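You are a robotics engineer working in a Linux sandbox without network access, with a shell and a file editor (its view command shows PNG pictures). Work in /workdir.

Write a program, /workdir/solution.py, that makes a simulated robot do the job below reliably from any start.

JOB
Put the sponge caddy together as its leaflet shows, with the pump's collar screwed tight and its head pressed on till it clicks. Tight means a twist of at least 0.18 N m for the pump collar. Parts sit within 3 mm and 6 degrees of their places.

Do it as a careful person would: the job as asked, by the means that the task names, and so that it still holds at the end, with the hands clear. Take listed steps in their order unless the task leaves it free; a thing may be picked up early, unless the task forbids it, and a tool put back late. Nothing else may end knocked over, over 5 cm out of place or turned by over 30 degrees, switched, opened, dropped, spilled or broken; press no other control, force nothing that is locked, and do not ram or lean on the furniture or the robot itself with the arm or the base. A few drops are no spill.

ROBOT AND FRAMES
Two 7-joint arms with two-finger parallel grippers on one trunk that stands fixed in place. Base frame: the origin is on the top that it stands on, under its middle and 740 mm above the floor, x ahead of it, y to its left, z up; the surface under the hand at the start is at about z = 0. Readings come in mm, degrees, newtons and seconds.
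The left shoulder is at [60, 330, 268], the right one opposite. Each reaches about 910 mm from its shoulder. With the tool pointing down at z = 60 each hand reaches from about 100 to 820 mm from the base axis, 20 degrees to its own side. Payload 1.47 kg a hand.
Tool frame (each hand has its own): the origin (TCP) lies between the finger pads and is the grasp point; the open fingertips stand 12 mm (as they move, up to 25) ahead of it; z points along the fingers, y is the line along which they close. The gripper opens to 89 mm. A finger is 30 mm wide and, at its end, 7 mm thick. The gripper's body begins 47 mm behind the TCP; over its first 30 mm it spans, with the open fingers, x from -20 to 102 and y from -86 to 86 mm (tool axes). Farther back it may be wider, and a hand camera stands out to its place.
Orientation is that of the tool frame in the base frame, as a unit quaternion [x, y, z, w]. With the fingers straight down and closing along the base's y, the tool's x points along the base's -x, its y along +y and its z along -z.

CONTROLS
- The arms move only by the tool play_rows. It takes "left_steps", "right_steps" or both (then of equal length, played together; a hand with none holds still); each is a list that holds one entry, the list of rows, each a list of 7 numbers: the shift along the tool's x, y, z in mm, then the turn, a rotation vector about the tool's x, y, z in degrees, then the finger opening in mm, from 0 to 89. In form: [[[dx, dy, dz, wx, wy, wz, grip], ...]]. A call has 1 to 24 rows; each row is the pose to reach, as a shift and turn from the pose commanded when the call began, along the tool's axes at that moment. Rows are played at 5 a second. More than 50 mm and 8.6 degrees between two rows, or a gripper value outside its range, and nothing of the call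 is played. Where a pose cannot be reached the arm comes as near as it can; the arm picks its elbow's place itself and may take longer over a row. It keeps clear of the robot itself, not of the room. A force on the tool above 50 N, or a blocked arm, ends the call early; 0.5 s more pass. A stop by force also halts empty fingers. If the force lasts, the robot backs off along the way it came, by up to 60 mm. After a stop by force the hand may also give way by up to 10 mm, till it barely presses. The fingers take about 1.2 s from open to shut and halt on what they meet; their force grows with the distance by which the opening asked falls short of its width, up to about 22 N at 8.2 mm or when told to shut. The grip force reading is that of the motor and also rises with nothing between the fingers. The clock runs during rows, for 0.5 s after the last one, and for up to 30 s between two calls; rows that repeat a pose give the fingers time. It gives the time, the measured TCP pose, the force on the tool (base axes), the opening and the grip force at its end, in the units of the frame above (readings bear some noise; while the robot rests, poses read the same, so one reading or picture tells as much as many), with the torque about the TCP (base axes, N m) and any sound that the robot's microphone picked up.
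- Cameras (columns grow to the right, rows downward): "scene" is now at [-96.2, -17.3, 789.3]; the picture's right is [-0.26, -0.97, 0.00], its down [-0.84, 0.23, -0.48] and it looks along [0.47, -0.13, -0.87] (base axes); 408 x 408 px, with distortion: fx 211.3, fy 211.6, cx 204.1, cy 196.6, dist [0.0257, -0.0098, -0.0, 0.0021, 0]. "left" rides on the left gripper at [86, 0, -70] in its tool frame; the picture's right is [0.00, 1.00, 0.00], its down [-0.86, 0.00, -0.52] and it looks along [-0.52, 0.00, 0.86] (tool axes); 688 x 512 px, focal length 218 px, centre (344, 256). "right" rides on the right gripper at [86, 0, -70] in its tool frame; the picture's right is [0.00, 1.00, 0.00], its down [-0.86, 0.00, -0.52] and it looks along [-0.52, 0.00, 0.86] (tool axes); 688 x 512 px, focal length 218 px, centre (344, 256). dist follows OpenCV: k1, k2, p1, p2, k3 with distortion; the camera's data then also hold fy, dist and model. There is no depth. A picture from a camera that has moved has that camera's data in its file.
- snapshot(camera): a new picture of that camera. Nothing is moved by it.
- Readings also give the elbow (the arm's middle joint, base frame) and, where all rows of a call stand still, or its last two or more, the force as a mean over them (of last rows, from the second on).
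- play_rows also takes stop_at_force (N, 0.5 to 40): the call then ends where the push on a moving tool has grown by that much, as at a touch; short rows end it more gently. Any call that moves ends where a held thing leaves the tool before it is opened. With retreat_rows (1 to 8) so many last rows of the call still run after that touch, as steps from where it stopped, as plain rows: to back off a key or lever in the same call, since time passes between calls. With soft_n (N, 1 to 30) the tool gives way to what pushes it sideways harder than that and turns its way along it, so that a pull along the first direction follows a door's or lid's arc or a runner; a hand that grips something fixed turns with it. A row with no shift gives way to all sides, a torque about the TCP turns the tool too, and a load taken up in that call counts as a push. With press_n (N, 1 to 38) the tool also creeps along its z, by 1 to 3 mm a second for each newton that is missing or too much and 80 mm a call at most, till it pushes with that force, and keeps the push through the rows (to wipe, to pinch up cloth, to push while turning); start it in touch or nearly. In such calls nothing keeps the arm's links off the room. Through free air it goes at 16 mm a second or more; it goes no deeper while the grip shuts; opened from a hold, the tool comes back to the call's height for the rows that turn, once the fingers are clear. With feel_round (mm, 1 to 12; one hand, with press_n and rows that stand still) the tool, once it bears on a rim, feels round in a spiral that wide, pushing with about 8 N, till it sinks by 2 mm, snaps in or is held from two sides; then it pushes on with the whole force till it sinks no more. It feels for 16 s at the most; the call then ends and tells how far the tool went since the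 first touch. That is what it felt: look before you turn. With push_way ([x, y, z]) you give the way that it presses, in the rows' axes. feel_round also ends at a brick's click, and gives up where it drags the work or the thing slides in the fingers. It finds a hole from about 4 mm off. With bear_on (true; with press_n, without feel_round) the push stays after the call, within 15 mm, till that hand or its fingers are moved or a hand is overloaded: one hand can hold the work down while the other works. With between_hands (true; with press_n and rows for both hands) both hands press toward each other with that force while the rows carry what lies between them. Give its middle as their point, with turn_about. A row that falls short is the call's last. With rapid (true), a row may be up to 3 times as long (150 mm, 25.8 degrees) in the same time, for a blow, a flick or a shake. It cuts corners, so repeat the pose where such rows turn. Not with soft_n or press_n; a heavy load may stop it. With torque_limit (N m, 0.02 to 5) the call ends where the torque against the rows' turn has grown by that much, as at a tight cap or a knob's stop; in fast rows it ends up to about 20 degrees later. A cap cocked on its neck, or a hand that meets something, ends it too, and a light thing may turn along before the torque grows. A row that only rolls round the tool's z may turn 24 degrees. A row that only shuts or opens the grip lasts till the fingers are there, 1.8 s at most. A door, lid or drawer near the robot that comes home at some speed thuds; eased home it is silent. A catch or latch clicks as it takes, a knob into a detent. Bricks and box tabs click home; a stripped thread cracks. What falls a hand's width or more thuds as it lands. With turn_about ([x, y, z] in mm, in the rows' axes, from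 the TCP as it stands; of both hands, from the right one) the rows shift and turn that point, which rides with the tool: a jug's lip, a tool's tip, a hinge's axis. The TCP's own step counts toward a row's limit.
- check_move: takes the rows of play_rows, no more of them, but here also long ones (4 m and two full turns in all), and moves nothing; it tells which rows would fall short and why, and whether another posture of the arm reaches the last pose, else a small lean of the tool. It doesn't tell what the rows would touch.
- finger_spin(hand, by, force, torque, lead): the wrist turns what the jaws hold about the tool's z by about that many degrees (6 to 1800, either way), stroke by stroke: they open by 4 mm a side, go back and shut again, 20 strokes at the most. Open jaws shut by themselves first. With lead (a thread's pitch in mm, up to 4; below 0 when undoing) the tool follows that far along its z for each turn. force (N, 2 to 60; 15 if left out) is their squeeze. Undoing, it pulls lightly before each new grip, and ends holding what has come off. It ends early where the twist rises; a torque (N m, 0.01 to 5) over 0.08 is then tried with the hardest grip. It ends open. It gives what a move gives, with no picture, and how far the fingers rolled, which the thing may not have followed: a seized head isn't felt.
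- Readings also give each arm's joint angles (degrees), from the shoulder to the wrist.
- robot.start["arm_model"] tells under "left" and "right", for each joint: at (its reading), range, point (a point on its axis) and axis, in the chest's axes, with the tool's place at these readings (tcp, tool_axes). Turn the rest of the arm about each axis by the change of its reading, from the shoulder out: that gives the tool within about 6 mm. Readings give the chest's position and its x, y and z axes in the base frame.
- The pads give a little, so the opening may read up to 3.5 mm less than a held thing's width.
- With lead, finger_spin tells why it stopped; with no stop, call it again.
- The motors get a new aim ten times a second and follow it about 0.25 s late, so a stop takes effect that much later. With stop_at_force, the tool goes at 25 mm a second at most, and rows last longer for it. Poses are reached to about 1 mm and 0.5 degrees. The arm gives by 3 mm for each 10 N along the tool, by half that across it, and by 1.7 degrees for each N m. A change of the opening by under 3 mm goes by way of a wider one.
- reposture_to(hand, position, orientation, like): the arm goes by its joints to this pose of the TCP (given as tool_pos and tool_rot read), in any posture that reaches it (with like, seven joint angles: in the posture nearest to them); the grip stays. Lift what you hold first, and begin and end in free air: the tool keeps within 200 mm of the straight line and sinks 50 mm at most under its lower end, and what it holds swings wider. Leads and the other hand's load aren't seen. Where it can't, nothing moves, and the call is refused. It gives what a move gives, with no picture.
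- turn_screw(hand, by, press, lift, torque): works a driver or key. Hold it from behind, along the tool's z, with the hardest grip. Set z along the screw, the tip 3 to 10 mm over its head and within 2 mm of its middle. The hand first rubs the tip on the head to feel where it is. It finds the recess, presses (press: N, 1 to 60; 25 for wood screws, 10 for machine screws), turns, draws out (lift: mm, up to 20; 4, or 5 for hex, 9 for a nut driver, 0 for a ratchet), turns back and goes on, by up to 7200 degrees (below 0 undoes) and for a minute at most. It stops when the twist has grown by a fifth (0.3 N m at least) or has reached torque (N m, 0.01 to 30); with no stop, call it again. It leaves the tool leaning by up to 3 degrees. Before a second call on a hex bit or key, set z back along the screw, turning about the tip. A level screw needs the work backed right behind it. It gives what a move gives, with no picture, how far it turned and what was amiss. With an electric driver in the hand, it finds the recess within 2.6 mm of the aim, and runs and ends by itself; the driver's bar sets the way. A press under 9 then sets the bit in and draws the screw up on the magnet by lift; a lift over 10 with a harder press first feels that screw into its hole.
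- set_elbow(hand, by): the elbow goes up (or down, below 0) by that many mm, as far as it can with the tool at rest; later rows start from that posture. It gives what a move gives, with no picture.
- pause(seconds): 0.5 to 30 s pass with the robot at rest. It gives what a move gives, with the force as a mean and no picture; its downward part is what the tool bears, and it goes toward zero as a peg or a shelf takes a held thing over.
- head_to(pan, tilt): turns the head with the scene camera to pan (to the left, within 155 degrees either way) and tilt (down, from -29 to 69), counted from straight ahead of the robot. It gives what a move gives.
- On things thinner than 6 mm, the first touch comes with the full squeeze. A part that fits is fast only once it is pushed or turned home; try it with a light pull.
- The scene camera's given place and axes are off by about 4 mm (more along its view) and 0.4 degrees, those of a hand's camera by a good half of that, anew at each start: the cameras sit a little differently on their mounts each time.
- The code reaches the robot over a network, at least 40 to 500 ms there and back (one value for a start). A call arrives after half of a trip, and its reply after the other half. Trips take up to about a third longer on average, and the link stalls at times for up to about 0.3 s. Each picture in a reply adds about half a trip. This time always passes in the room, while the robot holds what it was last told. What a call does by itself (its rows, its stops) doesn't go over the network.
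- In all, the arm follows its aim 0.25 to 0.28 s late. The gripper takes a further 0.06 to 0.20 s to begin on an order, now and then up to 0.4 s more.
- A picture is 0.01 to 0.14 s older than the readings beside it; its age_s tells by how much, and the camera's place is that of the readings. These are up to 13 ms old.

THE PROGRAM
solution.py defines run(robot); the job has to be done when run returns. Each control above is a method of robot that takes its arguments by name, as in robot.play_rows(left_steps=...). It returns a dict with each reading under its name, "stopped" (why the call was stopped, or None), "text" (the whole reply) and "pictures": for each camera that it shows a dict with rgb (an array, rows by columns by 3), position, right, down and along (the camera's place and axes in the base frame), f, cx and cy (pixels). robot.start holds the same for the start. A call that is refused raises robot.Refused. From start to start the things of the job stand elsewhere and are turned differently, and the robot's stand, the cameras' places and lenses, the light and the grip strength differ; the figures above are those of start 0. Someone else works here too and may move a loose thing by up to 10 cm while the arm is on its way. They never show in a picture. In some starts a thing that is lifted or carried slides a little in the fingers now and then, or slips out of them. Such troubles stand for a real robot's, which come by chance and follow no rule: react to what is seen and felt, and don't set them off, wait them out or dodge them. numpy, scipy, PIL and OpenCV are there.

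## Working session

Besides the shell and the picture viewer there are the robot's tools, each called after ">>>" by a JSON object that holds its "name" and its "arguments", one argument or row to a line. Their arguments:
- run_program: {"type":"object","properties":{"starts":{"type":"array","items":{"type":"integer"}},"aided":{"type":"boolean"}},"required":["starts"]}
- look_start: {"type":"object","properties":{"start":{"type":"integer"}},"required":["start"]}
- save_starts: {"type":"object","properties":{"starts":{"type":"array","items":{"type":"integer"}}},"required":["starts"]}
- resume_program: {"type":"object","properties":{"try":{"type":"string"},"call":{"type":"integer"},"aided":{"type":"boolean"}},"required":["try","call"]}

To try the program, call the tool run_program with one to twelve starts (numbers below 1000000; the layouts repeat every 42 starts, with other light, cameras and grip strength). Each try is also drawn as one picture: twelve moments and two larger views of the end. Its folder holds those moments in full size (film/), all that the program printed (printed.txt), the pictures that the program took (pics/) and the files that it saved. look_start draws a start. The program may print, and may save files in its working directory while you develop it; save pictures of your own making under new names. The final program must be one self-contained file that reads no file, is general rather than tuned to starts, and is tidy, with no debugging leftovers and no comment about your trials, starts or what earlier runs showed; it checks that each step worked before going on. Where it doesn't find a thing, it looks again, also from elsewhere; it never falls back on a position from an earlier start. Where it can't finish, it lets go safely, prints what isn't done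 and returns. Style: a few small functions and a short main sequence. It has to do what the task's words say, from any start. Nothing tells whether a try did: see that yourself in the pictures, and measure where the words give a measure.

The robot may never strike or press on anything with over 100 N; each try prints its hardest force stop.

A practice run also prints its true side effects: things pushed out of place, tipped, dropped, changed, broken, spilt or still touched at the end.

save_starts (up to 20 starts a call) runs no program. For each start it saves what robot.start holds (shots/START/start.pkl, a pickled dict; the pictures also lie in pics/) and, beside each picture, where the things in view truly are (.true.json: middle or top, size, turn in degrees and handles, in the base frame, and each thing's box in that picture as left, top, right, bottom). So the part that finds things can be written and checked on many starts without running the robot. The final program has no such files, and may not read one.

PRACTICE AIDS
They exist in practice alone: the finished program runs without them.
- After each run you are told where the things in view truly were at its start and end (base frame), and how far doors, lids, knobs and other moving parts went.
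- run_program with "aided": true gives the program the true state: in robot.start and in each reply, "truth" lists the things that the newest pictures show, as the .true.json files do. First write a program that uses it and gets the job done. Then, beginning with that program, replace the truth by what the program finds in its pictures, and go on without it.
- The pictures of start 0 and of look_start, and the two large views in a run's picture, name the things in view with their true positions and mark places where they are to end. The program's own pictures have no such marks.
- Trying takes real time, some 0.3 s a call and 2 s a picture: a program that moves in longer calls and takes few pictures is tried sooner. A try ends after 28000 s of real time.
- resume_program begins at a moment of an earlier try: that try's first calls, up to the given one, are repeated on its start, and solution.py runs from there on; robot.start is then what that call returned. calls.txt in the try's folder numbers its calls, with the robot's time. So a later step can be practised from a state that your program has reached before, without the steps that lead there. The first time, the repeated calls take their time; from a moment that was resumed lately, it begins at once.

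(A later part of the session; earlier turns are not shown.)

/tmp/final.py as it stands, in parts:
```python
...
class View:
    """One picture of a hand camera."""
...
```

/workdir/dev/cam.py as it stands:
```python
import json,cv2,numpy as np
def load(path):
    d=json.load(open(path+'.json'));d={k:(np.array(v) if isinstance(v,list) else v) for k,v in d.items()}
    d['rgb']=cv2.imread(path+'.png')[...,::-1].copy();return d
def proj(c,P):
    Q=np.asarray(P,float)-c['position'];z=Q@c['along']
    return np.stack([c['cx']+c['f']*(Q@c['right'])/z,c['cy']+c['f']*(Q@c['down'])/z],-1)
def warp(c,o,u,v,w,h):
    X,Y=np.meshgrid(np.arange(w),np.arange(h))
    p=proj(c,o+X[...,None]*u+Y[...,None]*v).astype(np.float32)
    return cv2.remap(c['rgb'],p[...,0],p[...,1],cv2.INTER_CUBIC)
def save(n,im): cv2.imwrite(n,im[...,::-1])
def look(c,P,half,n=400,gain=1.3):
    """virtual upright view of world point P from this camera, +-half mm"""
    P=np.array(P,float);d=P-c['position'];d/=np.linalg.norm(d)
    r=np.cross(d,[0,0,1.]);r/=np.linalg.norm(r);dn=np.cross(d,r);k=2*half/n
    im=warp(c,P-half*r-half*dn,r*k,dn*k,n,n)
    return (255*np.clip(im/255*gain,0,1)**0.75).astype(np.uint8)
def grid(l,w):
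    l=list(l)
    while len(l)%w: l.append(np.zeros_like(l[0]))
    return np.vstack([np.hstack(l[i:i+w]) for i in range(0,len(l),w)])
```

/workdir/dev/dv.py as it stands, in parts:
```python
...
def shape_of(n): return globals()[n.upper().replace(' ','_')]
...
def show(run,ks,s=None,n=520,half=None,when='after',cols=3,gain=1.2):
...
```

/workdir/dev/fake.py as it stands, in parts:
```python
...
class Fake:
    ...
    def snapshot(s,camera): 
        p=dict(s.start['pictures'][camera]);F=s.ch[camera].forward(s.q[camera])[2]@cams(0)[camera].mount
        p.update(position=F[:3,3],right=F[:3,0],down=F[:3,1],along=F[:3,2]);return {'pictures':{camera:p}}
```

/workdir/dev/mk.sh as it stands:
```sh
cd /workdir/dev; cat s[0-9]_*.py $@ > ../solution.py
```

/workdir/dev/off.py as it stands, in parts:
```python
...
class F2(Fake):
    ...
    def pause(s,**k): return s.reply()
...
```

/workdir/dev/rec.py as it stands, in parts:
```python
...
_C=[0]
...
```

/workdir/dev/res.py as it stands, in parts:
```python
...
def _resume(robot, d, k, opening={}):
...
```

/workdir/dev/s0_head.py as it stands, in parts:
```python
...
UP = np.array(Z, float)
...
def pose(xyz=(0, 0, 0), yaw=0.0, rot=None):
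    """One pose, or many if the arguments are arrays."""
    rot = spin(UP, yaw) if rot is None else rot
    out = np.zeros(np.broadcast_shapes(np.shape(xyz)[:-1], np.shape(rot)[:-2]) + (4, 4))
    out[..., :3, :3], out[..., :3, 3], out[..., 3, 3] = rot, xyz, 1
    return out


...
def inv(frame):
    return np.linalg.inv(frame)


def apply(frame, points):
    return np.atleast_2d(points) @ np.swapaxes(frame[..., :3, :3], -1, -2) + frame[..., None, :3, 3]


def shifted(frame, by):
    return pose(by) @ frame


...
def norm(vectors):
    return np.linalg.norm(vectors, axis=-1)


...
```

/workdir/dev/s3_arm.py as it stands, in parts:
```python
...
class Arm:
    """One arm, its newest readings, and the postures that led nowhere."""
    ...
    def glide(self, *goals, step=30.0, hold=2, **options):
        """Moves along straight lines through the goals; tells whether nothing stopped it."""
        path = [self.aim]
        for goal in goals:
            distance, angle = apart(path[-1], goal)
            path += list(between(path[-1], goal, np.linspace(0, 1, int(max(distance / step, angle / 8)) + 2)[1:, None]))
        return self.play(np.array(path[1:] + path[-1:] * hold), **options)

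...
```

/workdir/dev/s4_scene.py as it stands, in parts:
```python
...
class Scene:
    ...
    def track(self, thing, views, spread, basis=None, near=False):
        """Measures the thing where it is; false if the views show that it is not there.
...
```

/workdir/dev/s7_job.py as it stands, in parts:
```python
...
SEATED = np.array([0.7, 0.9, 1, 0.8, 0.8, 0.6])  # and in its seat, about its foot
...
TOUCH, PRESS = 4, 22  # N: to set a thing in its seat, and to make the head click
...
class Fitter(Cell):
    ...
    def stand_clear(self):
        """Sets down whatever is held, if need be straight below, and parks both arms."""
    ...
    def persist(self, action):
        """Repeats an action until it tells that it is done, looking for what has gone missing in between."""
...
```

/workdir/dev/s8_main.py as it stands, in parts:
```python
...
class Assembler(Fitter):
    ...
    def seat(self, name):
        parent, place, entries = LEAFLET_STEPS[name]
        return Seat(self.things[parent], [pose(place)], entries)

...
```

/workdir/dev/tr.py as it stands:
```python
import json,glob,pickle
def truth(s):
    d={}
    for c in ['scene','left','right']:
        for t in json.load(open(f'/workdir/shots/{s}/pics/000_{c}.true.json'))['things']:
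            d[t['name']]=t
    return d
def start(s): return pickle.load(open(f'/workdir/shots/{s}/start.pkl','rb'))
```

```bash
cd /workdir/runs; tail -22 042_start128/trace.txt | cut -c1-230; cd ../dev; grep -n "PLAY\b" s*.py | head; python3 -c "
from dv import *
show(42,[124,126],128,n=700,cols=2)"
```

```text
368 r play  1 [0.0, -0.0, 0.0, -0.0, 0.0, -0.0, 43.0] -> [450.8, -197.9, 85.5] F [-0.3, 0.0, -0.7] T [-0.01, -0.01, 0.02] w 43.1 q [17, 3, 2, 140, 1, 37, -7] 
369 r play  7 [0.0, 0.0, -70.0, -0.0, 0.0, -0.0, 43.0] -> [450.4, -198.3, 156.2] F [0.7, 0.4, -0.1] T [0.01, 0.02, 0.02] w 43.1 q [16, -6, 2, 136, 1, 50, -7] 
371 r play  1 [0.0, -0.0, -0.0, -0.0, 0.0, -0.0, 26.0] -> [450.4, -198.2, 156.0] F [0.0, 0.2, 0.0] T [0.0, -0.01, -0.01] w 26.0 q [16, -6, 2, 136, 1, 50, -7] 
372 r repo  1 [] -> [563.7, -410.3, 212.0] F [0.0, -0.3, -0.5] T [-0.02, -0.01, -0.01] w 26.0 q [-6, 35, -1, 70, -3, 104, 82] 
373 r play  3 [-0.1, 0.1, 0.2, -0.1, 0.2, 0.0, 26.0] -> [563.7, -410.1, 211.9] F [-1.2, -0.8, -0.1] T [-0.01, 0.02, 0.0] w 26.0 q [-6, 35, -1, 70, -3, 104, 82] 
375 r play  3 [-0.1, -0.1, 35.0, 0.0, -0.0, 0.0, 26.0] -> [547.4, -409.6, 181.9] F [0.7, 0.6, 0.4] T [-0.03, -0.01, 0.0] w 26.0 q [-6, 32, -2, 80, -3, 98, 83] 
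376 r play {'stop_at_force': 5} 10 [0.1, 0.1, 35.3, 0.1, -0.1, 0.0, 26.0] -> [529.6, -409.8, 150.2] F [0.5, -0.2, -0.4] T [0.03, 0.0, 0.0] w 26.0 q [-6, 30, -2, 88, -3, 91, 83] 
377 r play  1 [0.0, 0.0, -0.0, 0.0, -0.0, -0.0, 0.0] -> [529.6, -409.8, 150.2] F [0.5, 0.6, -0.2] T [-0.02, -0.02, -0.01] w 13.7 q [-6, 30, -2, 88, -3, 91, 83] 
378 r play  8 [0.2, 58.6, -104.4, -0.1, 0.1, -0.0, 0.0] -> [529.4, -410.3, 269.3] F [-0.5, 0.3, -0.3] T [0.0, 0.02, 0.02] w 13.7 q [-6, 27, -2, 74, -3, 109, 82] 
379 r repo  1 [] -> [389.0, -126.3, 266.5] F [-0.3, 0.5, -0.1] T [0.01, -0.02, -0.01] w 13.7 q [39, 4, 2, 106, -14, 97, 62] 
380 r play  4 [0.8, -29.5, 52.2, -0.1, -0.0, 0.2, 0.0] -> [389.7, -127.8, 206.1] F [-1.1, -0.3, -0.6] T [0.01, -0.02, -0.02] w 13.7 q [38, 6, 2, 113, -14, 88, 64] 
382 r play {'stop_at_force': 5} 8 [-0.4, -10.0, 17.6, -0.0, 0.2, 0.0, 0.0] -> [390.1, -127.2, 186.3] F [0.8, 0.2, -0.6] T [0.06, 0.0, 0.0] w 13.7 q [38, 7, 2, 115, -15, 84, 66] 
384 r play  3 [0.6, -0.3, 1.0, -0.4, 1.8, -0.2, 0.0] -> [389.8, -127.0, 185.1] F [-0.5, 0.1, -0.1] T [0.0, 0.02, -0.01] w 13.7 q [38, 7, 3, 116, -16, 84, 66] 
385 r play {'stop_at_force': 4} 12 [-1.0, -18.6, 31.9, -0.0, -0.0, -0.0, 0.0] -> [389.2, -126.8, 178.6] F [-0.1, 0.9, -0.3] T [0.09, 0.03, -0.09] w 13.7 q [38, 8, 3, 116, -16, 83, 67] {'stopped': "stopped in row 4 (right hand): th
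387 r play  4 [2.6, 2.2, -3.2, 0.2, -0.5, -0.1, 0.0] -> [392.7, -128.1, 183.3] F [-0.1, 1.0, -1.0] T [-0.01, 0.03, 0.03] w 13.7 q [38, 8, 3, 115, -16, 84, 66] 
388 r play {'stop_at_force': 4} 11 [-1.1, -17.4, 29.7, 0.0, -0.1, 0.1, 0.0] -> [392.0, -127.7, 179.2] F [-0.2, -0.3, 0.2] T [-0.01, 0.0, 0.0] w 13.7 q [38, 8, 3, 115, -16, 83, 66] {'stopped': "stopped in row 3 (right hand): the fo
390 r play  4 [-0.7, 2.4, -3.2, 0.2, -0.3, 0.2, 0.0] -> [392.0, -128.0, 182.5] F [-0.2, 0.7, -1.9] T [-0.02, 0.03, -0.01] w 13.7 q [38, 8, 3, 116, -16, 83, 66] 
391 r play {'stop_at_force': 4} 11 [-0.9, -17.4, 29.9, -0.1, -0.1, -0.1, 0.0] -> [390.8, -128.4, 153.9] F [-0.4, -0.1, 0.0] T [-0.03, 0.01, 0.03] w 13.7 q [38, 9, 3, 118, -16, 79, 67] {'stopped': "stopped in row 9 (right hand): th
392 r play  1 [0.0, 0.0, 0.0, 0.0, -0.0, 0.0, 26.0] -> [390.8, -128.4, 153.9] F [1.3, 0.6, -0.4] T [0.02, 0.01, 0.0] w 26.4 q [38, 9, 3, 118, -16, 79, 67] 
393 r play  7 [0.0, 0.0, -70.0, 0.0, -0.0, 0.0, 26.0] -> [400.7, -95.5, 213.9] F [0.0, -0.4, -0.5] T [-0.02, 0.0, 0.01] w 26.4 q [39, 11, 4, 106, -15, 90, 67] 
395 r repo  1 [] -> [245.7, -552.0, 538.2] F [-0.3, 0.7, -0.8] T [-0.01, -0.03, 0.02] w 26.4 q [-51, -21, 0, 84, 0, 117, 0] 
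396 r play  3 [0.6, -0.3, 0.1, -0.2, -0.1, -0.2, 26.0] -> [246.3, -552.2, 537.9] F [-0.4, 0.1, 0.0] T [0.01, -0.01, -0.01] w 26.4 q [-51, -21, 0, 84, 0, 117, 0] 
s5_plan.py:7:PLAY = 12  # how much wider than a thing the fingers open
s5_plan.py:16:    play: float = PLAY
s5_plan.py:38:        gap = 1.2 - 0.6 * (fingertip(self.width) - fingertip(min(self.width + PLAY, 89)))  # open fingers are shorter
s6_cell.py:98:            arm.grip(arm.width + PLAY)
s7_job.py:101:            grip = replace(grip, play=PLAY / 2) if self.setbacks > 3 else grip
```

View /workdir/dev/a.png

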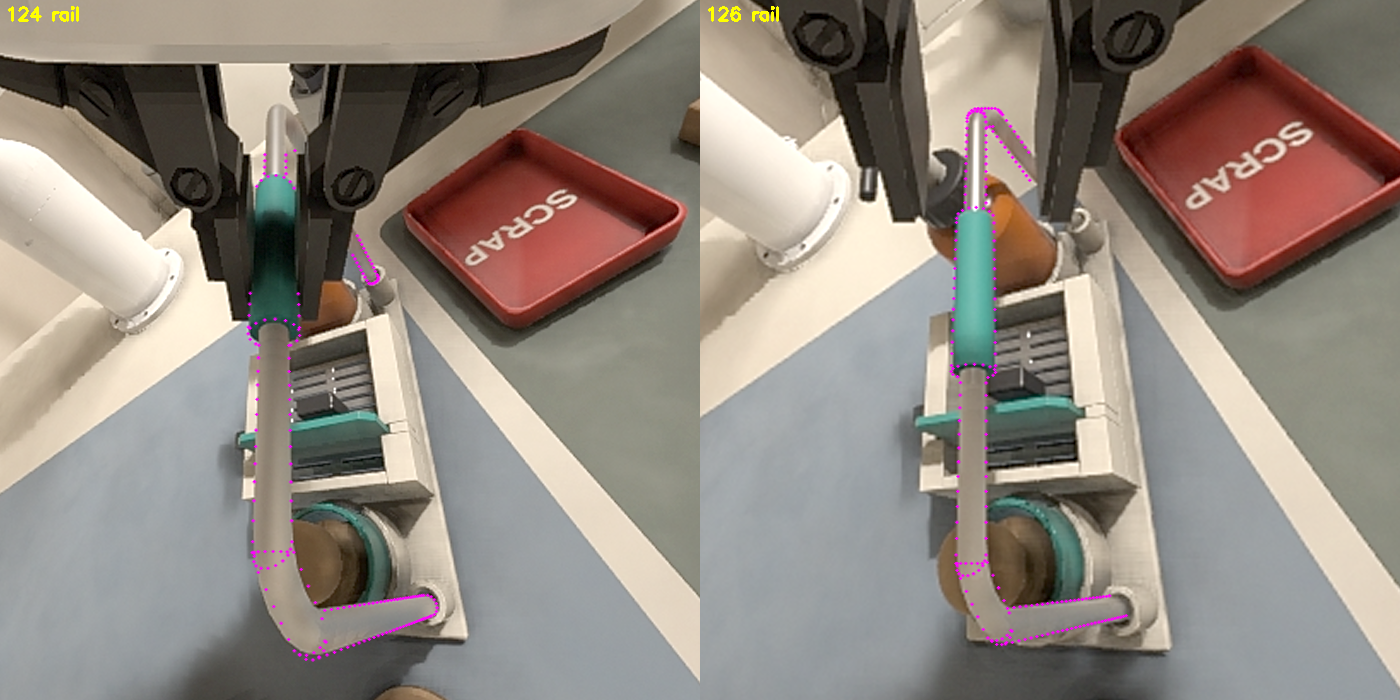

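```bash
cd /workdir/runs; for d in 032_start104 032_start106 036_start108 036_start109 036_start111 039_start118 039_start119 039_start120 040_start121 040_start122 040_start123 040_start124; do echo "== $d"; awk '/fit the rail/{p=1} p' $d/printed.txt | grep "insert rail\|track rail\|track base" | tail -6 | cut -c1-110 | tail -4; done; grep -n "def ease" -A10 ../dev/s3_arm.py; sed -n 241,243p ../dev/s1_shapes.py
```

```text
== 032_start104
[121]  track rail worth 0.72 [0.6] score 0.38 [-0.2  0.2 -0.1] [-0.1 -0.   0. ] 
insert rail [-0.1 -0.4 -0. ] [0.  0.7 0.7] True 
[122]  track base worth 0.48 [0.66] score 0.76 [0.1 0.1 0. ] [-0. -0.  0.] 
[123]  track rail worth 0.64 [0.5  0.41 0.37] score 0.50 [ 0.   0.2 -0.2] [-0.2 -0.1  0. ] 
== 032_start106
[117]  track rail worth 0.66 [0.51 0.33 0.31] score 0.41 [0.1 0.1 0.1] [ 0.1 -0.1  0.2] 
insert rail [ 0.3 -0.2 -0.4] [-0.2 -0.3  0.3] True 
[118]  track base worth 0.62 [0.5  0.37 0.35] score 0.63 [ 0.2 -0.3  0. ] [-0.  -0.  -0.1] 
[119]  track rail worth 0.80 [0.5  0.39 0.34] score 0.56 [ 0.2  0.2 -0.2] [-0.4 -0.   0.3] 
== 036_start108
[111]  track rail worth 0.67 [0.66] score 0.43 [0.3 0.  0.1] [-0.1  0.   0.1] 
insert rail [0.3 0.4 0. ] [ 0.1 -0.4  0.5] True 
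[112]  track base worth 0.64 [0.68] score 0.67 [-0.2 -0.1  0. ] [ 0.  -0.   0.1] 
[113]  track rail worth 0.77 [0.64] score 0.46 [-0.  -0.2  0.4] [0.3 0.  0.1] 
== 036_start109
[111]  track rail worth 0.70 [0.63] score 0.45 [ 0.1  0.  -0.1] [-0.  0.  0.] 
insert rail [ 0.5 -0.2  4.8] [0.  0.4 0.6] True 
[112]  track base worth 0.62 [0.59] score 0.67 [-0.2  0.   0. ] [-0. -0. -0.] 
[113]  track rail worth 0.80 [0.3  0.49 0.31] score 0.58 [0.5 0.8 0.5] [ 2.8 -0.3 -0.1] 
== 036_start111
[131]  track rail worth 0.67 [0.51 0.29 0.29] score 0.45 [-0.1  0.2 -0.1] [ 0.1 -0.1  0.2] 
insert rail [ 0.6  0.3 -0.3] [ 0.5 -1.1  0.4] True 
[132]  track base worth 0.50 [0.47 0.36 0.34] score 0.62 [ 0. -0.  0.] [ 0.  -0.  -0.1] 
[133]  track rail worth 0.77 [0.48 0.32 0.32] score 0.53 [-0.1  0.2 -0.4] [-0.2 -0.   0.1] 
== 039_start118
[118]  track rail worth 0.64 [0.64] score 0.43 [-0.  -0.  -0.1] [ 0.  -0.1  0. ] 
insert rail [1.4 0.2 0.3] [0.9 0.  0.7] True 
[119]  track base worth 0.64 [0.59] score 0.65 [-0.2  0.1  0. ] [-0.  -0.  -0.1] 
[120]  track rail worth 0.77 [0.41 0.5  0.43] score 0.55 [ 0.3 -0.7  0.2] [-1.3  0.   0.1] 
== 039_start119
[119]  track rail worth 0.70 [0.62] score 0.43 [ 0.1 -0.1 -0.1] [ 0.1  0.1 -0. ] 
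insert rail [0.1 0.5 0.9] [-0.4 -0.6 -0.7] True 
[120]  track base worth 0.72 [0.71] score 0.61 [ 0.  -0.2 -0. ] [-0.  0. -0.] 
[121]  track rail worth 0.78 [0.24 0.45 0.33] score 0.61 [ 0.5  0.9 -0.1] [ 2.5 -0.2 -0.1] 
== 039_start120
[121]  track rail worth 0.66 [0.51 0.28 0.27] score 0.35 [-0.   0.1  0.1] [0.1 0.  0. ] 
insert rail [ 0.5 -0.   0. ] [-0.7  0.   1.6] True 
[122]  track base worth 0.61 [0.59] score 0.73 [ 0.1 -0.1  0. ] [ 0.  -0.   0.1] 
[123]  track rail worth 0.77 [0.28 0.37 0.28] score 0.51 [-1.3  1.9 -1.7] [-1.3  0.6 -0.4] 
== 040_start121
insert rail [ 1.1 -1.4 25. ] [-0.1  0.8  0.1] True 
insert rail [0.7 0.5 0.1] [ 1.4 -0.9 -0.3] True 
[114]  track base worth 0.62 [0.56 0.27] score 0.57 [-0.1  0.  -0. ] [ 0.  -0.  -0.1] 
[115]  track rail worth 0.77 [0.33 0.38 0.26] score 0.47 [0.4 0.7 1.4] [ 3.5 -0.8 -0.3] 
== 040_start122
[171]  track base worth 0.61 [0.54 0.4 ] score 0.57 [-0.  -0.2  0. ] [-0.  -0.   0.1] 
[172]  track rail worth 0.80 [0.38 0.4  0.3 ] score 0.57 [0.3 6.  2.4] [ 5.7 -0.2 -0.2] 
[173]  track base worth 1.59 [0.58] score 0.66 [-0.1 -0.   0. ] [ 0. -0.  0.] 
[174]  track rail worth 2.55 [0.29 0.45 0.44] score 0.52 [ 0.1 -0.4  0.1] [ 2.5 -0.1 -0.1] 
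== 040_start123
[125]  track rail worth 0.66 [0.66] score 0.48 [-0.   0.  -0.1] [ 0.1  0.  -0. ] 
insert rail [-0.7  0.  -0.2] [-0.2 -1.3  0.5] True 
[126]  track base worth 0.62 [0.63] score 0.65 [-0.4  0.1  0. ] [-0. -0.  0.] 
[127]  track rail worth 0.77 [0.63] score 0.58 [-0.2  0.2 -0. ] [-0.4  0.   0. ] 
== 040_start124
[123]  track rail worth 0.67 [0.48 0.42 0.3 ] score 0.34 [-0.1  0.1 -0.5] [-0.2 -0.1  0.1] 
insert rail [ 0.9  0.4 -0.8] [ 0.3 -0.5 -1.1] True 
[124]  track base worth 0.47 [0.66] score 0.70 [ 0.1 -0.2  0. ] [-0. -0.  0.] 
[125]  track rail worth 0.72 [0.3  0.41 0.33] score 0.50 [ 0.2  0.2 -0.3] [ 1.6 -0.1  0.1] 
139:    def ease(self):
140-        """Gives way to what presses on the tool."""
141-        for _ in range(4):
142-            if norm(self.force) > 3.5:
143-                self.glide(shifted(self.aim, 0.4 * (self.force - 2 * unit(self.force))))
144-
145-    def reposture(self, posture):
146-        """Goes to a posture with all joints turning evenly; false if the robot refuses or would take a way of its own.
147-
148-        That it does where the tool would stray far from the straight line, sink, or tip what it holds."""
149-        tools = self.chain.forward(np.linspace(self.posture, posture, 20))[2]
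    *[tube(x, 40.6, 4.8, 8.5, (7.6, 36)) for x in (-98, 98)]])
PAN = Shape("slate", [
    Box((-38.1, 38.1), (-28.7, 55), (0.7, 3.2)), Box((-35.1, 35.1), (52.7, 55), (3.2, 12.7)),
```

```bash
cd /workdir; python3 -c "
import json;t=json.load(open('shots/0/pics/000_scene.true.json'));print([x for x in t['things'] if 'rail' in x['name'] or 'base' in x['name']])"; grep checkpoint runs/042_start128/printed.txt | tail -2; cat dev/s3_arm.py
```

```text
[{'name': 'caddy base', 'centre': [260.0, -127.0, 27.0], 'size': [228.0, 102.0, 54.0], 'yaw': 177.0, 'tilt': 0, 'foot_top_z': [0.0, 54.0], 'box': [189, 182, 226, 238]}, {'name': 'rail bow', 'centre': [424.0, -152.0, 75.0], 'size': [207.0, 14.0, 142.0], 'yaw': -91.0, 'tilt': 1, 'foot_top_z': [4.0, 146.0], 'box': [177, 151, 226, 177]}]
checkpoint 12 call 349
checkpoint 13 call 370


# ---------------------------------------------------------------- arms

# Balls that cover the links: a joint, then twice a joint's axis and how far to go along it.
LINKS = np.array([(1, 1, 85, 2, 0), (1, 1, 85, 2, 80), (1, 1, 70, 2, 150), (1, 1, 0, 2, 220), (3, 3, 25, 4, 0),
                  (3, 3, -30, 4, 0), (3, 3, -90, 4, 0), (3, 3, -85, 4, 60), (5, 3, -72, 4, -230), (5, 3, 0, 4, -230),
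                  (5, 3, 0, 4, -170), (5, 5, -20, 4, -115), (5, 5, -35, 4, -60), (5, 5, -40, 4, 0), (5, 5, 20, 4, 0),
                  (6, 5, 0, 6, -100), (6, 5, 0, 6, -50), (6, 5, 0, 6, 0)])
HAND = [(0, 45, -70), (0, -45, -70), (70, 0, -75), (-35, 0, -90), (0, 0, -10)]  # and the hand, in the tool frame
UPPER_ARM = 4
# Where the search for a posture starts: the elbow's swing and the first two wrist angles.
STANCES = np.array([(0, 0, 60), (35, 0, 60), (-35, 0, 60), (70, 0, 60), (-70, 0, 60), (0, 110, 90), (0, -110, 90)])
FOLDED = np.array([(side * swing, -side * 160, -25) for swing in (55, 70, 85, 100) for side in (1, -1)])  # near the shoulder


class Chain:
    """The joints of one arm. Postures are arrays (..., 7) of joint angles."""

    def __init__(self, start, hand):
        model = start["arm_model"][hand]
        chest = pose(start["chest position"], rot=tidy(np.transpose(start["chest axes"])))
        self.points, self.axes = apply(chest, model["point"]), unit(model["axis"] @ chest[:3, :3].T)
        self.tool = chest @ pose(model["tcp"], rot=tidy(np.transpose(model["tool_axes"])))
        self.zero, self.limits = np.array(model["at"]), np.transpose(model["range"])
        self.shoulder, self.sense = self.points[1], np.sign(self.axes[0, 2])

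    def forward(self, postures):
        """Each joint's point and axis, and the tool's pose."""
        turn, shift = np.eye(3), np.zeros(postures.shape[:-1] + (3,))
        points, axes = [], []
        for point, axis, angle in zip(self.points, self.axes, np.moveaxis(postures - self.zero, -1, 0)):
            points.append(turn @ point + shift)
            turn = turn @ spin(axis, angle)
            axes.append(turn @ axis)
            shift = points[-1] - turn @ point
        return np.stack(points, -2), np.stack(axes, -2), pose(shift, rot=turn) @ self.tool

    def balls(self, postures):
        """The middles of the balls that cover the links and the hand."""
        points, axes, tool = self.forward(postures)
        joint, first, first_by, second, second_by = LINKS.T
        aside = axes[..., first, :] * first_by[:, None] + axes[..., second, :] * second_by[:, None]
        return np.concatenate([points[..., joint, :] + self.sense * aside, apply(tool, HAND)], -2)

    def approach(self, postures, goals, rounds=8, free=np.ones(7)):
        """The postures moved to the goals with the least motion of the free joints, and which got there."""
        for _ in range(rounds):
            points, axes, tool = self.forward(postures)
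            turn = goals[:, :3, :3] @ np.swapaxes(tool[:, :3, :3], 1, 2)
            error = np.hstack([(goals - tool)[:, :3, 3] / 500, np.radians(rotvec(turn))])
            slopes = np.concatenate([np.cross(axes, tool[:, None, :3, 3] - points) / 500, axes], 2) * free[:, None]
            damped = np.swapaxes(slopes, 1, 2) @ slopes + 1e-4 * np.eye(6)
            step = np.degrees(slopes @ np.linalg.solve(damped, error[..., None]))[..., 0]
            postures = postures + step * np.minimum(1, 20 / np.abs(step).max(1, keepdims=True).clip(1e-9))
        return postures, norm(error) < 0.002

    def solve(self, goals, stances):
        """A posture for each goal in its stance, and which got there."""
        reach = goals[:, :3, 3] - 200 * goals[:, :3, 2] - self.shoulder
        postures = np.tile([0.0, 0, 0, 120, 0, 0, 0], (len(goals), 1))
        postures[:, [2, 4, 5]] = stances
        postures[:, 0] = self.sense * np.degrees(np.arctan2(reach[:, 1], reach[:, 0])) - stances[:, 0]
        postures[:, 6] = self.sense * yaw_of(inv(self.forward(postures)[2]) @ goals)
        postures, there = self.approach(postures, goals, 16, np.arange(7) != 2)
        return wrap(postures), there

    def strain(self, postures):
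        """How awkward the postures are; without end at or past a joint's limit or with the arm stretched out."""
        slack = np.minimum(postures - self.limits[0], self.limits[1] - postures)
        slack[..., 3] = np.minimum(slack[..., 3] + 3, postures[..., 3] - 25)
        strain = np.abs(postures) @ (0, 0, 1 / 50, 0, 1 / 80, 0, 1 / 600) + 8 / slack.min(-1).clip(1)
        strain += 4 * ((np.abs(postures[..., 0]) > 115) & (postures[..., 1] > 45))  # reaching round behind the mast
        return np.where(slack.min(-1) > 7, strain, np.inf)


class Arm:
    """One arm, its newest readings, and the postures that led nowhere."""

    def __init__(self, robot, name):
        self.robot, self.name, self.chain = robot, name, Chain(robot.start, name)
        self.load, self.hold, self.unsure = None, None, False  # what it holds, how, and whether that is in doubt
        self.opening, self.parked, self.heard, self.dead_ends = 89.0, False, "", []
        self.note(robot.start)
        self.camera = Camera(robot.start["pictures"][name], self.tool)

    def note(self, reply):
        def reading(key):
            return np.array(reply[f"{self.name}_{key}"])

        self.tool = self.aim = pose(reading("tool_pos"), rot=Rotation.from_quat(reading("tool_rot")).as_matrix())
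        self.posture, self.width = reading("joint angles"), float(reading("gripper_width"))
        self.force, self.torque = reading("contact_force"), reading("wrist_torque")
        self.stopped, self.heard = reply["stopped"], self.heard + str(reply.get("heard", ""))
        self.said = {k: v for k, v in reply.items() if not k.startswith(("left_", "right_", "chest", "head", "time_s", "text", "pictures", "truth", "arm_m"))}  # dbg

    def call(self, control, **arguments):
        before, width = self.tool, self.width
        self.parked = False
        try:
            self.note(getattr(self.robot, control)(**arguments))
        except self.robot.Refused as refusal:
            raise Refused(f"the {self.name} arm refused a move: {refusal}") from None
        if self.load:
            self.load.carry(self.tool @ inv(before))
            if self.width < width / 2 or "left the tool" in str(self.stopped):
                dropped, self.load = self.load, None
                self.grip(width + 10)
                raise Missing(dropped, "slipped out of the fingers")

    def play(self, path, **options):
        """Plays the tool poses as rows; tells whether they ran to their end.

        Rows count from the commanded pose. It cannot be read, so aim estimates it from rows and readings."""
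        for first in range(0, len(path), 24):
            part = path[first:first + 24]
            local = inv(self.aim) @ part
            rows = np.column_stack([local[:, :3, 3], rotvec(local[:, :3, :3]), np.full(len(local), self.opening)])
            self.call("play_rows", **{f"{self.name}_steps": [rows.round(3).tolist()]}, **options)
            if self.stopped:
                return False
            if np.all(np.less(apart(self.tool, part[-1]), (2, 1))):
                self.aim = between(part[-1], self.tool, 0.3)
        return True

    def glide(self, *goals, step=30.0, hold=2, **options):
        """Moves along straight lines through the goals; tells whether nothing stopped it."""
        path = [self.aim]
        for goal in goals:
            distance, angle = apart(path[-1], goal)
            path += list(between(path[-1], goal, np.linspace(0, 1, int(max(distance / step, angle / 8)) + 2)[1:, None]))
        return self.play(np.array(path[1:] + path[-1:] * hold), **options)

    def move(self, *goals, **options):
        """A glide that has to get there."""
        if not self.glide(*goals, **options) or apart(self.tool, goals[-1])[0] > 6:
            raise Failed(f"the {self.name} hand did not get where it should: {self.stopped or 'out of reach'}")

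    def ease(self):
        """Gives way to what presses on the tool."""
        for _ in range(4):
            if norm(self.force) > 3.5:
                self.glide(shifted(self.aim, 0.4 * (self.force - 2 * unit(self.force))))

    def reposture(self, posture):
        """Goes to a posture with all joints turning evenly; false if the robot refuses or would take a way of its own.

        That it does where the tool would stray far from the straight line, sink, or tip what it holds."""
        tools = self.chain.forward(np.linspace(self.posture, posture, 20))[2]
        track, goal = tools[:, :3, 3], tools[-1]
        if (norm(track - np.linspace(track[0], track[-1], 20)).max() > 180 or track[:, 2].min() < track[[0, -1], 2].min() - 40
                or self.load and norm(tools[:, 2, :3] - tools[0, 2, :3]).max() > 0.48):
            return False
        try:
            self.call("reposture_to", hand=self.name, position=goal[:3, 3].tolist(), like=posture.tolist(),
                      orientation=Rotation.from_matrix(goal[:3, :3]).as_quat().tolist())
        except Refused as refusal:
            print("   refused", self.posture.round(), posture.round(), str(refusal)[30:])  # dbg
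            return False
        if self.stopped:
            raise Failed(f"the {self.name} arm was stopped: {self.stopped}")
        return True

    def swing(self, posture):
        """Goes to a posture, in stages if it cannot be done in one, and the last bit by rows if need be."""
        for _ in range(16):
            rest = posture - self.posture
            if np.abs(rest).max() < 2 or self.reposture(posture):
                return
            if np.abs(rest).max() < 12:
                if self.glide(self.chain.forward(posture)[2]) and np.abs(posture - self.posture).max() < 8:
                    return
                break
            if not any(self.reposture(self.posture + share * rest) for share in (0.5, 0.35, 0.2, 0.1)):
                break
        self.dead_ends.append(posture)
        raise Failed(f"the {self.name} arm finds no way to its next posture")

    def misgivings(self, postures, reach=20):
        """How many dead ends lie near each of the postures."""
        return np.sum(np.abs(postures[..., None, :] - np.reshape(self.dead_ends, (-1, 7))).max(-1) < reach, -1)

    def grip(self, opening):
        if self.opening != min(opening, 89):
            self.opening = float(min(opening, 89))
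            self.play(self.aim[None])

    def picture(self):
        return View(self.robot.snapshot(camera=self.name)["pictures"][self.name], self.camera, self.width)
```

```bash
cd /workdir/dev; cat > p9.py <<'EOF'

def run(robot):
    cell=_resume(robot,'042_start128','step13');_C[0]=12
    rail,base=cell.things['rail'],cell.things['base'];bias=[0]
    ease=Arm.ease
    def eased(arm):
        if bias[0]:
            side=bias[0]*base.pose[:3,1];at=arm.tool
            arm.glide(shifted(at,3*UP),shifted(at,3*UP+side),shifted(at,side-3*UP),step=3,stop_at_force=TOUCH+1)
            print('   biased',(inv(base.pose)@arm.tool)[:3,3].round(1)-(inv(base.pose)@at)[:3,3].round(1),arm.force@base.pose[:3,:3])
        ease(arm)
    Arm.ease=eased
    try:
        for b in (0,2,2,0,-2,2,0,-2,2,0):
            bias[0]=b
            if rail.fitted: rail.fitted=False;base.contents=tuple(t for t in base.contents if t is not rail)
            cell.persist(partial(cell.advance,rail,cell.seat('rail')))
            arm=next(a for a in cell.arms if not a.parked);robot.pause(seconds=1.5)
            r=robot.snapshot(camera=arm.name);T={t['name']:t for t in (r['truth']['things'] if isinstance(r['truth'],dict) else r['truth'])}
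            B=pose(np.array(T['caddy base']['centre'])*(1,1,0),T['caddy base']['yaw'])
            print('RESULT',b,apply(inv(B),T['rail bow']['centre']).round(1),T['rail bow']['tilt'])
            v=[View(r['pictures'][arm.name],arm.camera,arm.width)];seated=rail.pose
            cell.scene.track(rail,v,np.array([.5,.5,.1,1.5,.1,.1]),seated);print('RESULT mid',apply(inv(base.pose)@rail.pose,(0,0,71)).round(1),apply(inv(base.pose)@rail.pose,(0,0,0)).round(1))
    except Exception:
        import traceback;traceback.print_exc()
    cell.stand_clear();print('\n'*3+'.'*1500)
EOF
bash mk.sh rec.py res.py p9.py
```

```text
(no output)
```

>>> {"name": "resume_program", "arguments": {
  "try": "042_start128",
  "call": 370,
  "aided": true
}}

```text
start 128: the program ran to its end; ended at 677 s after 23 calls; force stops 0; side effects: none; picture: runs/043_start128/film.png
truly, at the start (base frame, mm): caddy base middle [422.0, -379.0, 27.0], turned -90.0 degrees; drip pan middle [164.0, -459.0, 11.0], turned -73.0 degrees; drain grid middle [374.0, -601.0, 16.0], turned 125.0 degrees; sponge divider middle [488.0, -586.0, 30.0], turned -78.0 degrees; soap flask middle [206.0, -324.0, 56.0], turned -59.0 degrees; pump unit middle [535.0, -206.0, 76.0], turned -101.0 degrees; brush pot middle [493.0, -65.0, 24.0], turned -86.0 degrees; knob brush middle [294.0, -378.0, 40.0], turned -42.0 degrees; rail bow middle [524.0, -410.0, 75.0], turned -90.0 degrees; pump collar middle [411.0, -73.0, 10.0], turned -92.0 degrees; pump head middle [241.0, -236.0, 11.0], turned -108.0 degrees; scrap tray middle [305.0, 0.0, 11.0], turned 0.0 degrees; turned pump stand middle [535.0, -206.0, 50.0], turned -101.0 degrees
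truly, at the end (base frame, mm): caddy base middle [373.0, -170.0, 27.0], turned -20.0 degrees; drip pan middle [354.0, -224.0, 18.0], turned -20.0 degrees; drain grid middle [373.0, -171.0, 42.0], turned 160.0 degrees; sponge divider middle [393.0, -179.0, 55.0], turned 160.0 degrees; soap flask middle [297.0, -143.0, 64.0], turned -14.0 degrees; pump unit middle [297.0, -143.0, 96.0], turned -73.0 degrees; brush pot middle [449.0, -199.0, 32.0], turned -87.0 degrees; knob brush middle [451.0, -198.0, 52.0], turned -10.0 degrees; rail bow middle [387.0, -134.0, 79.0], turned -20.0 degrees; pump collar middle [297.0, -143.0, 116.0], turned -84.0 degrees; pump head middle [310.0, -148.0, 160.0], turned -20.0 degrees
worth 0.52 [0.65] score 0.71 [ 0.  -0.3  0. ] [ 0.  -0.  -0.1] 
[4]  track rail worth 0.67 [0.62] score 0.41 [0.1 0.  0. ] [ 0.1  0.1 -0. ] 
insert rail [ 0.3 -0.   3. ] [-0.8  1.   0. ] True 
[5]  track base worth 0.61 [0.66] score 0.80 [ 0. -0.  0.] [-0. -0. -0.] 
[6]  track rail worth 0.78 [0.53 0.54] score 0.55 [-0.7 -1.6  0.2] [-1.4  0.3  0.1] 
RESULT 0 [[ 0.8 38.6 79. ]] 1
Traceback (most recent call last):
  File "solution.py", line 2359, in run
    cell.scene.track(rail,v,np.array([.5,.5,.1,1.5,.1,.1]),seated);print('RESULT mid',apply(inv(base.pose)@rail.pose,(0,0,71)).round(1),apply(inv(base.pose)@rail.pose,(0,0,0)).round(1))
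    ~~~~~~~~~~~~~~~~^^^^^^^^^^^^^^^^^^^^^^^^^^^^^^^^^^^^^^^^^^^^^^
  File "solution.py", line 2259, in outer
    e=dict(kind=name,thing=thing.name,views=[v.number for v in views],args=a[:2]+([],) if name=='recover' else a,before=_state(self))
                                             ^^^^^^^^
AttributeError: 'View' object has no attribute 'number'



............................................................................................................................................................................................................................................................................................................................................................................................................................................................................................................................................................................................................................................................................................................................................................................................................................................................................................................................................................................................................................................................................................................................................................................................................................................................................................................................................................................................................................................................................................................................................................
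```

```bash
cd /workdir/runs; grep "RESULT\|biased\|insert\|again\|Error" 043*/printed.txt
```

```text
insert rail [ 0.3 -0.   3. ] [-0.8  1.   0. ] True 
RESULT 0 [[ 0.8 38.6 79. ]] 1
    cell.scene.track(rail,v,np.array([.5,.5,.1,1.5,.1,.1]),seated);print('RESULT mid',apply(inv(base.pose)@rail.pose,(0,0,71)).round(1),apply(inv(base.pose)@rail.pose,(0,0,0)).round(1))
AttributeError: 'View' object has no attribute 'number'
```

```bash
cd /workdir/dev; sed -i 's/v=\[View(r\[.pictures.\]\[arm.name\],arm.camera,arm.width)\];seated/v=[arm.picture()];seated/' p9.py; bash mk.sh rec.py res.py p9.py; ls ../runs/043_start128 ../runs/043_start128/film | head -60; head -c 1500 ../runs/043_start128/calls.txt
```

```text
../runs/043_start128:
calls.txt
e000.pkl
e001.pkl
e002.pkl
e003.pkl
e004.pkl
e005.pkl
e006.pkl
film
film.png
pics
printed.txt
solution.py
step13.pkl
trace.txt
v001.pkl
v002.pkl
v003.pkl
v004.pkl

../runs/043_start128/film:
00_0s.png
01_26s.png
02_74s.png
03_99s.png
04_156s.png
05_209s.png
06_247s.png
07_312s.png
08_386s.png
09_476s.png
10_558s.png
11_677s.png
1 0.1 s snapshot
2 0.2 s snapshot
3 5.8 s reposture_to
4 7.0 s play_rows
5 11.1 s reposture_to
6 12.3 s play_rows
7 12.4 s snapshot
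8 14.0 s play_rows
9 14.1 s snapshot
10 18.2 s reposture_to
11 19.4 s play_rows
12 19.5 s snapshot
13 21.1 s play_rows
14 21.2 s snapshot
15 26.4 s reposture_to
16 27.6 s play_rows
17 27.6 s snapshot
18 29.3 s play_rows
19 29.4 s snapshot
20 33.7 s reposture_to
21 34.9 s play_rows
22 34.9 s snapshot
23 36.6 s play_rows
24 36.6 s snapshot
25 68.5 s reposture_to
26 69.7 s play_rows
27 69.7 s snapshot
28 71.4 s play_rows
29 71.5 s snapshot
30 74.4 s reposture_to
31 75.6 s play_rows
32 75.6 s snapshot
33 77.3 s play_rows
34 77.3 s snapshot
35 80.3 s reposture_to
36 81.5 s play_rows
37 81.6 s snapshot
38 83.2 s play_rows
39 83.3 s snapshot
40 86.4 s reposture_to
41 87.6 s play_rows
42 89.7 s reposture_to
43 92.3 s reposture_to
44 94.2 s play_rows
45 94.3 s snapshot
46 95.9 s play_rows
47 96.0 s snapshot
48 98.9 s reposture_to
49 100.1 s play_rows
50 100.1 s snapshot
51 101.8 s play_rows
52 101.8 s snapshot
53 104.8 s reposture_to
54 106.0 s play_rows
55 106.0 s snapshot
56 107.7 s play_rows
57 107.7 s snapshot
58 139.3 s play_rows
59 141.3 s reposture_to
60 143.5 s reposture_to
61 144.7 s play_rows
62 147.3 s reposture_to
63 148.5 s play_rows
64 148.6 s snapshot
65 149.9 s play_rows
66 152.4 s play_rows
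67 153.8 s play_rows
68 155.1 s play_rows
69 156.4 s reposture_to
70 157.6 s play_rows
71 157.7 s snapshot
72 160.1 s play_rows
73 160.2 s snapshot
74
```

View /workdir/runs/043_start128/film.png

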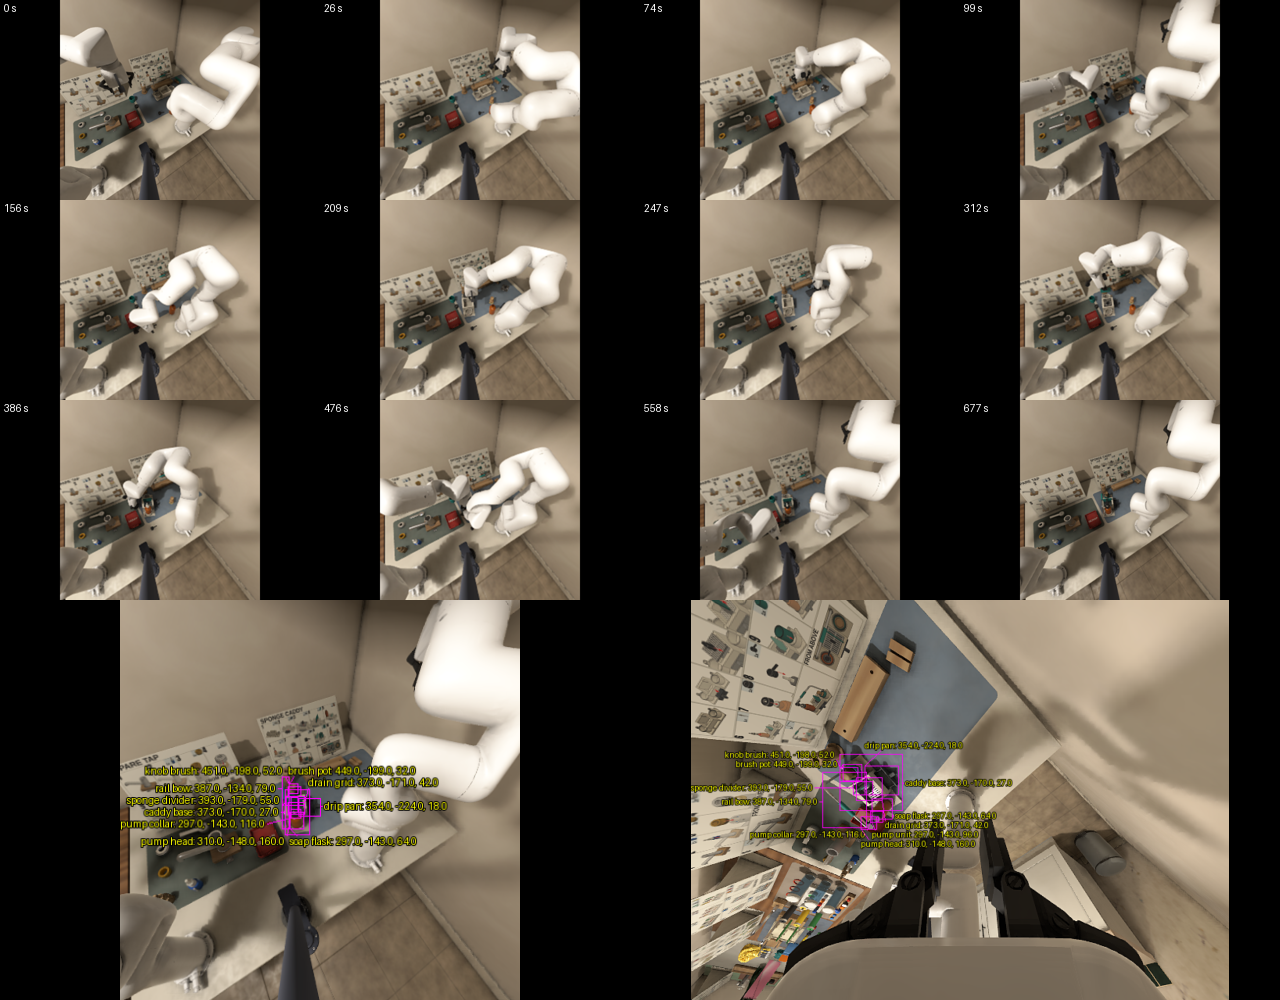

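>>> {"name": "resume_program", "arguments": {
  "try": "042_start128",
  "call": 370,
  "aided": true
}}

```text
start 128: the program ran to its end; ended at 909 s after 208 calls; force stops 0; side effects: none; picture: runs/044_start128/film.png
truly, at the start (base frame, mm): caddy base middle [422.0, -379.0, 27.0], turned -90.0 degrees; drip pan middle [164.0, -459.0, 11.0], turned -73.0 degrees; drain grid middle [374.0, -601.0, 16.0], turned 125.0 degrees; sponge divider middle [488.0, -586.0, 30.0], turned -78.0 degrees; soap flask middle [206.0, -324.0, 56.0], turned -59.0 degrees; pump unit middle [535.0, -206.0, 76.0], turned -101.0 degrees; brush pot middle [493.0, -65.0, 24.0], turned -86.0 degrees; knob brush middle [294.0, -378.0, 40.0], turned -42.0 degrees; rail bow middle [524.0, -410.0, 75.0], turned -90.0 degrees; pump collar middle [411.0, -73.0, 10.0], turned -92.0 degrees; pump head middle [241.0, -236.0, 11.0], turned -108.0 degrees; scrap tray middle [305.0, 0.0, 11.0], turned 0.0 degrees; turned pump stand middle [535.0, -206.0, 50.0], turned -101.0 degrees
truly, at the end (base frame, mm): caddy base middle [373.0, -170.0, 27.0], turned -20.0 degrees; drip pan middle [354.0, -224.0, 18.0], turned -20.0 degrees; drain grid middle [373.0, -171.0, 42.0], turned 160.0 degrees; sponge divider middle [393.0, -179.0, 55.0], turned 160.0 degrees; soap flask middle [297.0, -143.0, 64.0], turned -14.0 degrees; pump unit middle [297.0, -143.0, 96.0], turned -73.0 degrees; brush pot middle [449.0, -199.0, 32.0], turned -87.0 degrees; knob brush middle [451.0, -198.0, 52.0], turned -10.0 degrees; rail bow middle [387.0, -133.0, 79.0], turned -20.0 degrees; pump collar middle [297.0, -143.0, 116.0], turned -84.0 degrees; pump head middle [310.0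, -148.0, 160.0], turned -20.0 degrees
 [-1.8  0.5 -0.3] 
RESULT mid [[ 0.5 41.7 78.9]] [[-0.2 39.4  8. ]]
checkpoint 22 call 167
plan rail  right grip 0.0 cost 0.8 (31, [40, 12, 0, 115, -14, 82, 66], 0) (30, [40, 10, 0, 117, -14, 80, 66], 0)
[72]  track rail worth 0.78 [0.61] score 0.51 [ 0.2  0.  -0. ] [-0.  -0.2  0. ] 
gripped rail 13.5 [1.  0.  0.3]
[73]  track base worth 0.56 [0.64] score 0.64 [ 0.3 -0.2 -0. ] [ 0.  -0.   0.1] 
[74]  track rail worth 0.67 [0.67] score 0.45 [-0.5  0.1 -0.3] [0.1 0.6 0.1] 
[75]  track base worth 0.48 [0.65] score 0.73 [-0.   0.2  0. ] [ 0. -0. -0.] 
[76]  track rail worth 0.69 [0.69] score 0.49 [-0.2  0.  -0.3] [ 0.  0. -0.] 
insert rail [0.5 0.2 0.4] [-0.2 -0.1  0.5] True 
[77]  track base worth 0.64 [0.66] score 0.69 [ 0.  -0.1  0. ] [-0. -0.  0.] 
[78]  track rail worth 0.78 [0.7] score 0.54 [-0.4 -0.1  0.1] [0.1 0.1 0.2] 
RESULT 0 [[ 0.5 39.6 79. ]] 0
[79]  track rail worth 0.78 [0.69] score 0.50 [ 0.2  0.  -0. ] [-0.2 -0.   0. ] 
RESULT mid [[ 0.2 40.8 79. ]] [[ 0.2 40.6  8. ]]



..................................................................................................................................................................................................................................................................................................................................................................................................................................................................................................................................................................................................................................................................................................................................................................................................................................................................................................................................................................................................................................................................................................................................................................................................................................................................................................................................................................................................................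..........................................................................................................................................
```

```bash
cd /workdir/runs; grep "RESULT\|biased\|insert\|again\|Error" 044*/printed.txt
```

```text
insert rail [-0.5  0.6  0.2] [0.5 0.7 0.8] True 
RESULT 0 [[ 0.4 42.7 79. ]] 3
RESULT mid [[-0.8 44.8 79. ]] [[-1.  41.3  8.1]]
insert rail [-0.1 -0.2  0.1] [-0.3  0.5  0.9] True 
   biased [-0.3  1.6  0. ] [-0.95069263 -0.02999074  0.69662334]
RESULT 2 [[ 0.2 40.5 79. ]] 0
RESULT mid [[ 0.1 41.9 79. ]] [[ 0.2 41.3  8. ]]
insert rail [0.4 0.1 0.3] [ 0.   0.3 -0.1] True 
   biased [-0.1  1.9  0.2] [-1.07795766e+00 -8.29461502e-01  9.44002473e-04]
RESULT 2 [[ 0.2 37.3 79. ]] 3
RESULT mid [[-0.  38.3 78.9]] [[ 0.1 41.3  8. ]]
insert rail [-0.2  0.1  0.3] [-0.1  0.   0.9] True 
RESULT 0 [[ 0.5 39.6 79. ]] 0
RESULT mid [[ 0.1 40.6 79. ]] [[ 0.2 40.6  8. ]]
insert rail [-0.1  0.  -0.1] [-0.9  0.2 -0.2] True 
   biased [ 0.1 -1.5  0.1] [0.31527856 0.86915528 0.59596018]
RESULT -2 [[ 0.8 38.6 79. ]] 1
RESULT mid [[-0.1 39.9 79. ]] [[-0.  40.6  8. ]]
insert rail [-0.2  0.4  0.5] [-0.6  0.2  0.4] True 
   biased [ 0.1  2.9 -0.3] [-0.79724525  0.13184296  0.39625427]
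RESULT 2 [[-0.2 41.4 79. ]] 1
RESULT mid [[ 0.1 42.2 79.1]] [[ 0.2 40.2  8.1]]
insert rail [-0.   0.4  0.1] [0.  0.2 1.4] True 
RESULT 0 [[ 0.5 39.6 79. ]] 0
RESULT mid [[-0.  40.5 79. ]] [[ 0.  40.6  8. ]]
insert rail [-0.1  0.1 -0. ] [ 0.6 -0.2  0.9] True 
   biased [-0.3 -1.5  0.2] [-0.58459968  0.42216239 -0.00470365]
RESULT -2 [[-0.1 38.3 79. ]] 1
RESULT mid [[ 0.  39.9 79. ]] [[ 0.  40.6  8. ]]
insert rail [-0.2 -0.1  0.5] [ 0.8  0.2 -0.4] True 
   biased [-0.4  2.8 -0.6] [ 0.05268568 -0.71788448  1.3045559 ]
RESULT 2 [[-0.2 41.4 79. ]] 1
RESULT mid [[ 0.5 41.7 78.9]] [[-0.2 39.4  8. ]]
insert rail [0.5 0.2 0.4] [-0.2 -0.1  0.5] True 
RESULT 0 [[ 0.5 39.6 79. ]] 0
RESULT mid [[ 0.2 40.8 79. ]] [[ 0.2 40.6  8. ]]
```

```bash
cd /workdir/dev; grep -n "^POT\|^BRUSH\|^FLASK\|^DIVIDER =\|^GRID" -A3 s1_shapes.py; grep -n "middle" s1_shapes.py | head; cat > t71.py <<'EOF'
from dv import *
import io,contextlib,collections
R=collections.defaultdict(list)
for run in (32,39,40,42,44):
 for d in sorted(glob.glob(f'/workdir/runs/{run:03d}_*')):
  for f in sorted(glob.glob(d+'/e*.pkl')):
    e=pickle.load(open(f,'rb'))
    if e['kind']=='track' and len(e['args'])==2 and np.array_equal(e['args'][0],SEATED):
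      n=e['thing'];a,b=e['before']['poses'][n][0],e['after']['poses'][n][0];m=shape_of(n).middle
      R[n].append(round(float(norm(apply(a,m)-apply(b,m))[0]),1))
for n in R: print(n,R[n])
EOF
python3 t71.py
```

```text
247:GRID = Shape("steel slate", [Box((-42, 42), (-35, 35), (0, 3.7)), Box((-5.2, 5.2), (-11, 11), (3.7, 31.9))], 180,
248-             mark=(0, 0, 3), lies=[(0, -0.78, -0.63), (0.62, 0, -0.78)], leans=55)
249:DIVIDER = Shape("teal", [Plate((-2, 2), [(38, 0), (40, 2), (40, 44), (34, 50), (-34, 50), (-40, 44), (-40, 2), (-38, 0)])],
250-                180, lies=[SIDE])
251:FLASK = Shape("amber", [Turned([(0, 0), (24.5, 0), (26, 1.5), (26, 85.5), (22, 91.5), (13.5, 96.5), (13.5, 111.8),
252-                                (10.2, 111.8), (10.2, 90), (0, 90)])], 0, lies=[SIDE])
253-PUMP = Shape("white", [Turned([(0, 0), (2.5, 0), (2.5, 59), (4, 59), (7.9, 63), (7.9, 90), (13, 90), (13, 92.4), (7.9, 92.4),
254-                               (7.9, 109.4), (3.9, 109.4), (3.9, 131.7), (0, 131.7)])], 0,
--
261:POT = Shape("teal", [Turned([(0, 0), (25.9, 0), (25.9, 47.8), (22.8, 47.8), (22.8, 4), (0, 4)])], 0, lies=[SIDE, TOP])
262:BRUSH = Shape("wood bristle", [Turned([(0, 0), (19.6, 0), (19, 25.5), (20.4, 25.5), (20.4, 36), (11, 44), (10.6, 50),
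263-                                       (12.8, 56), (15.9, 61), (15.9, 73), (14.6, 76), (12, 78.2), (7, 79.6), (0, 80)])],
264-              0, lies=[(1, 0, -0.07)])
265-RAIL = Shape("teal steel", [*[rod((x, 0, 0), (x, 0, 120), 4) for x in (-98, 98)],
124:        self.middle, self.size = (self.low + self.high) / 2, self.high - self.low
125:        self.mark = self.middle if mark is None else np.array(mark, float)
219:            eye = self.middle + 300 * DIRECTIONS[direction]Traceback (most recent call last):
  File "/workdir/dev/t71.py", line 7, in <module>
    e=pickle.load(open(f,'rb'))
EOFError: Ran out of input
```

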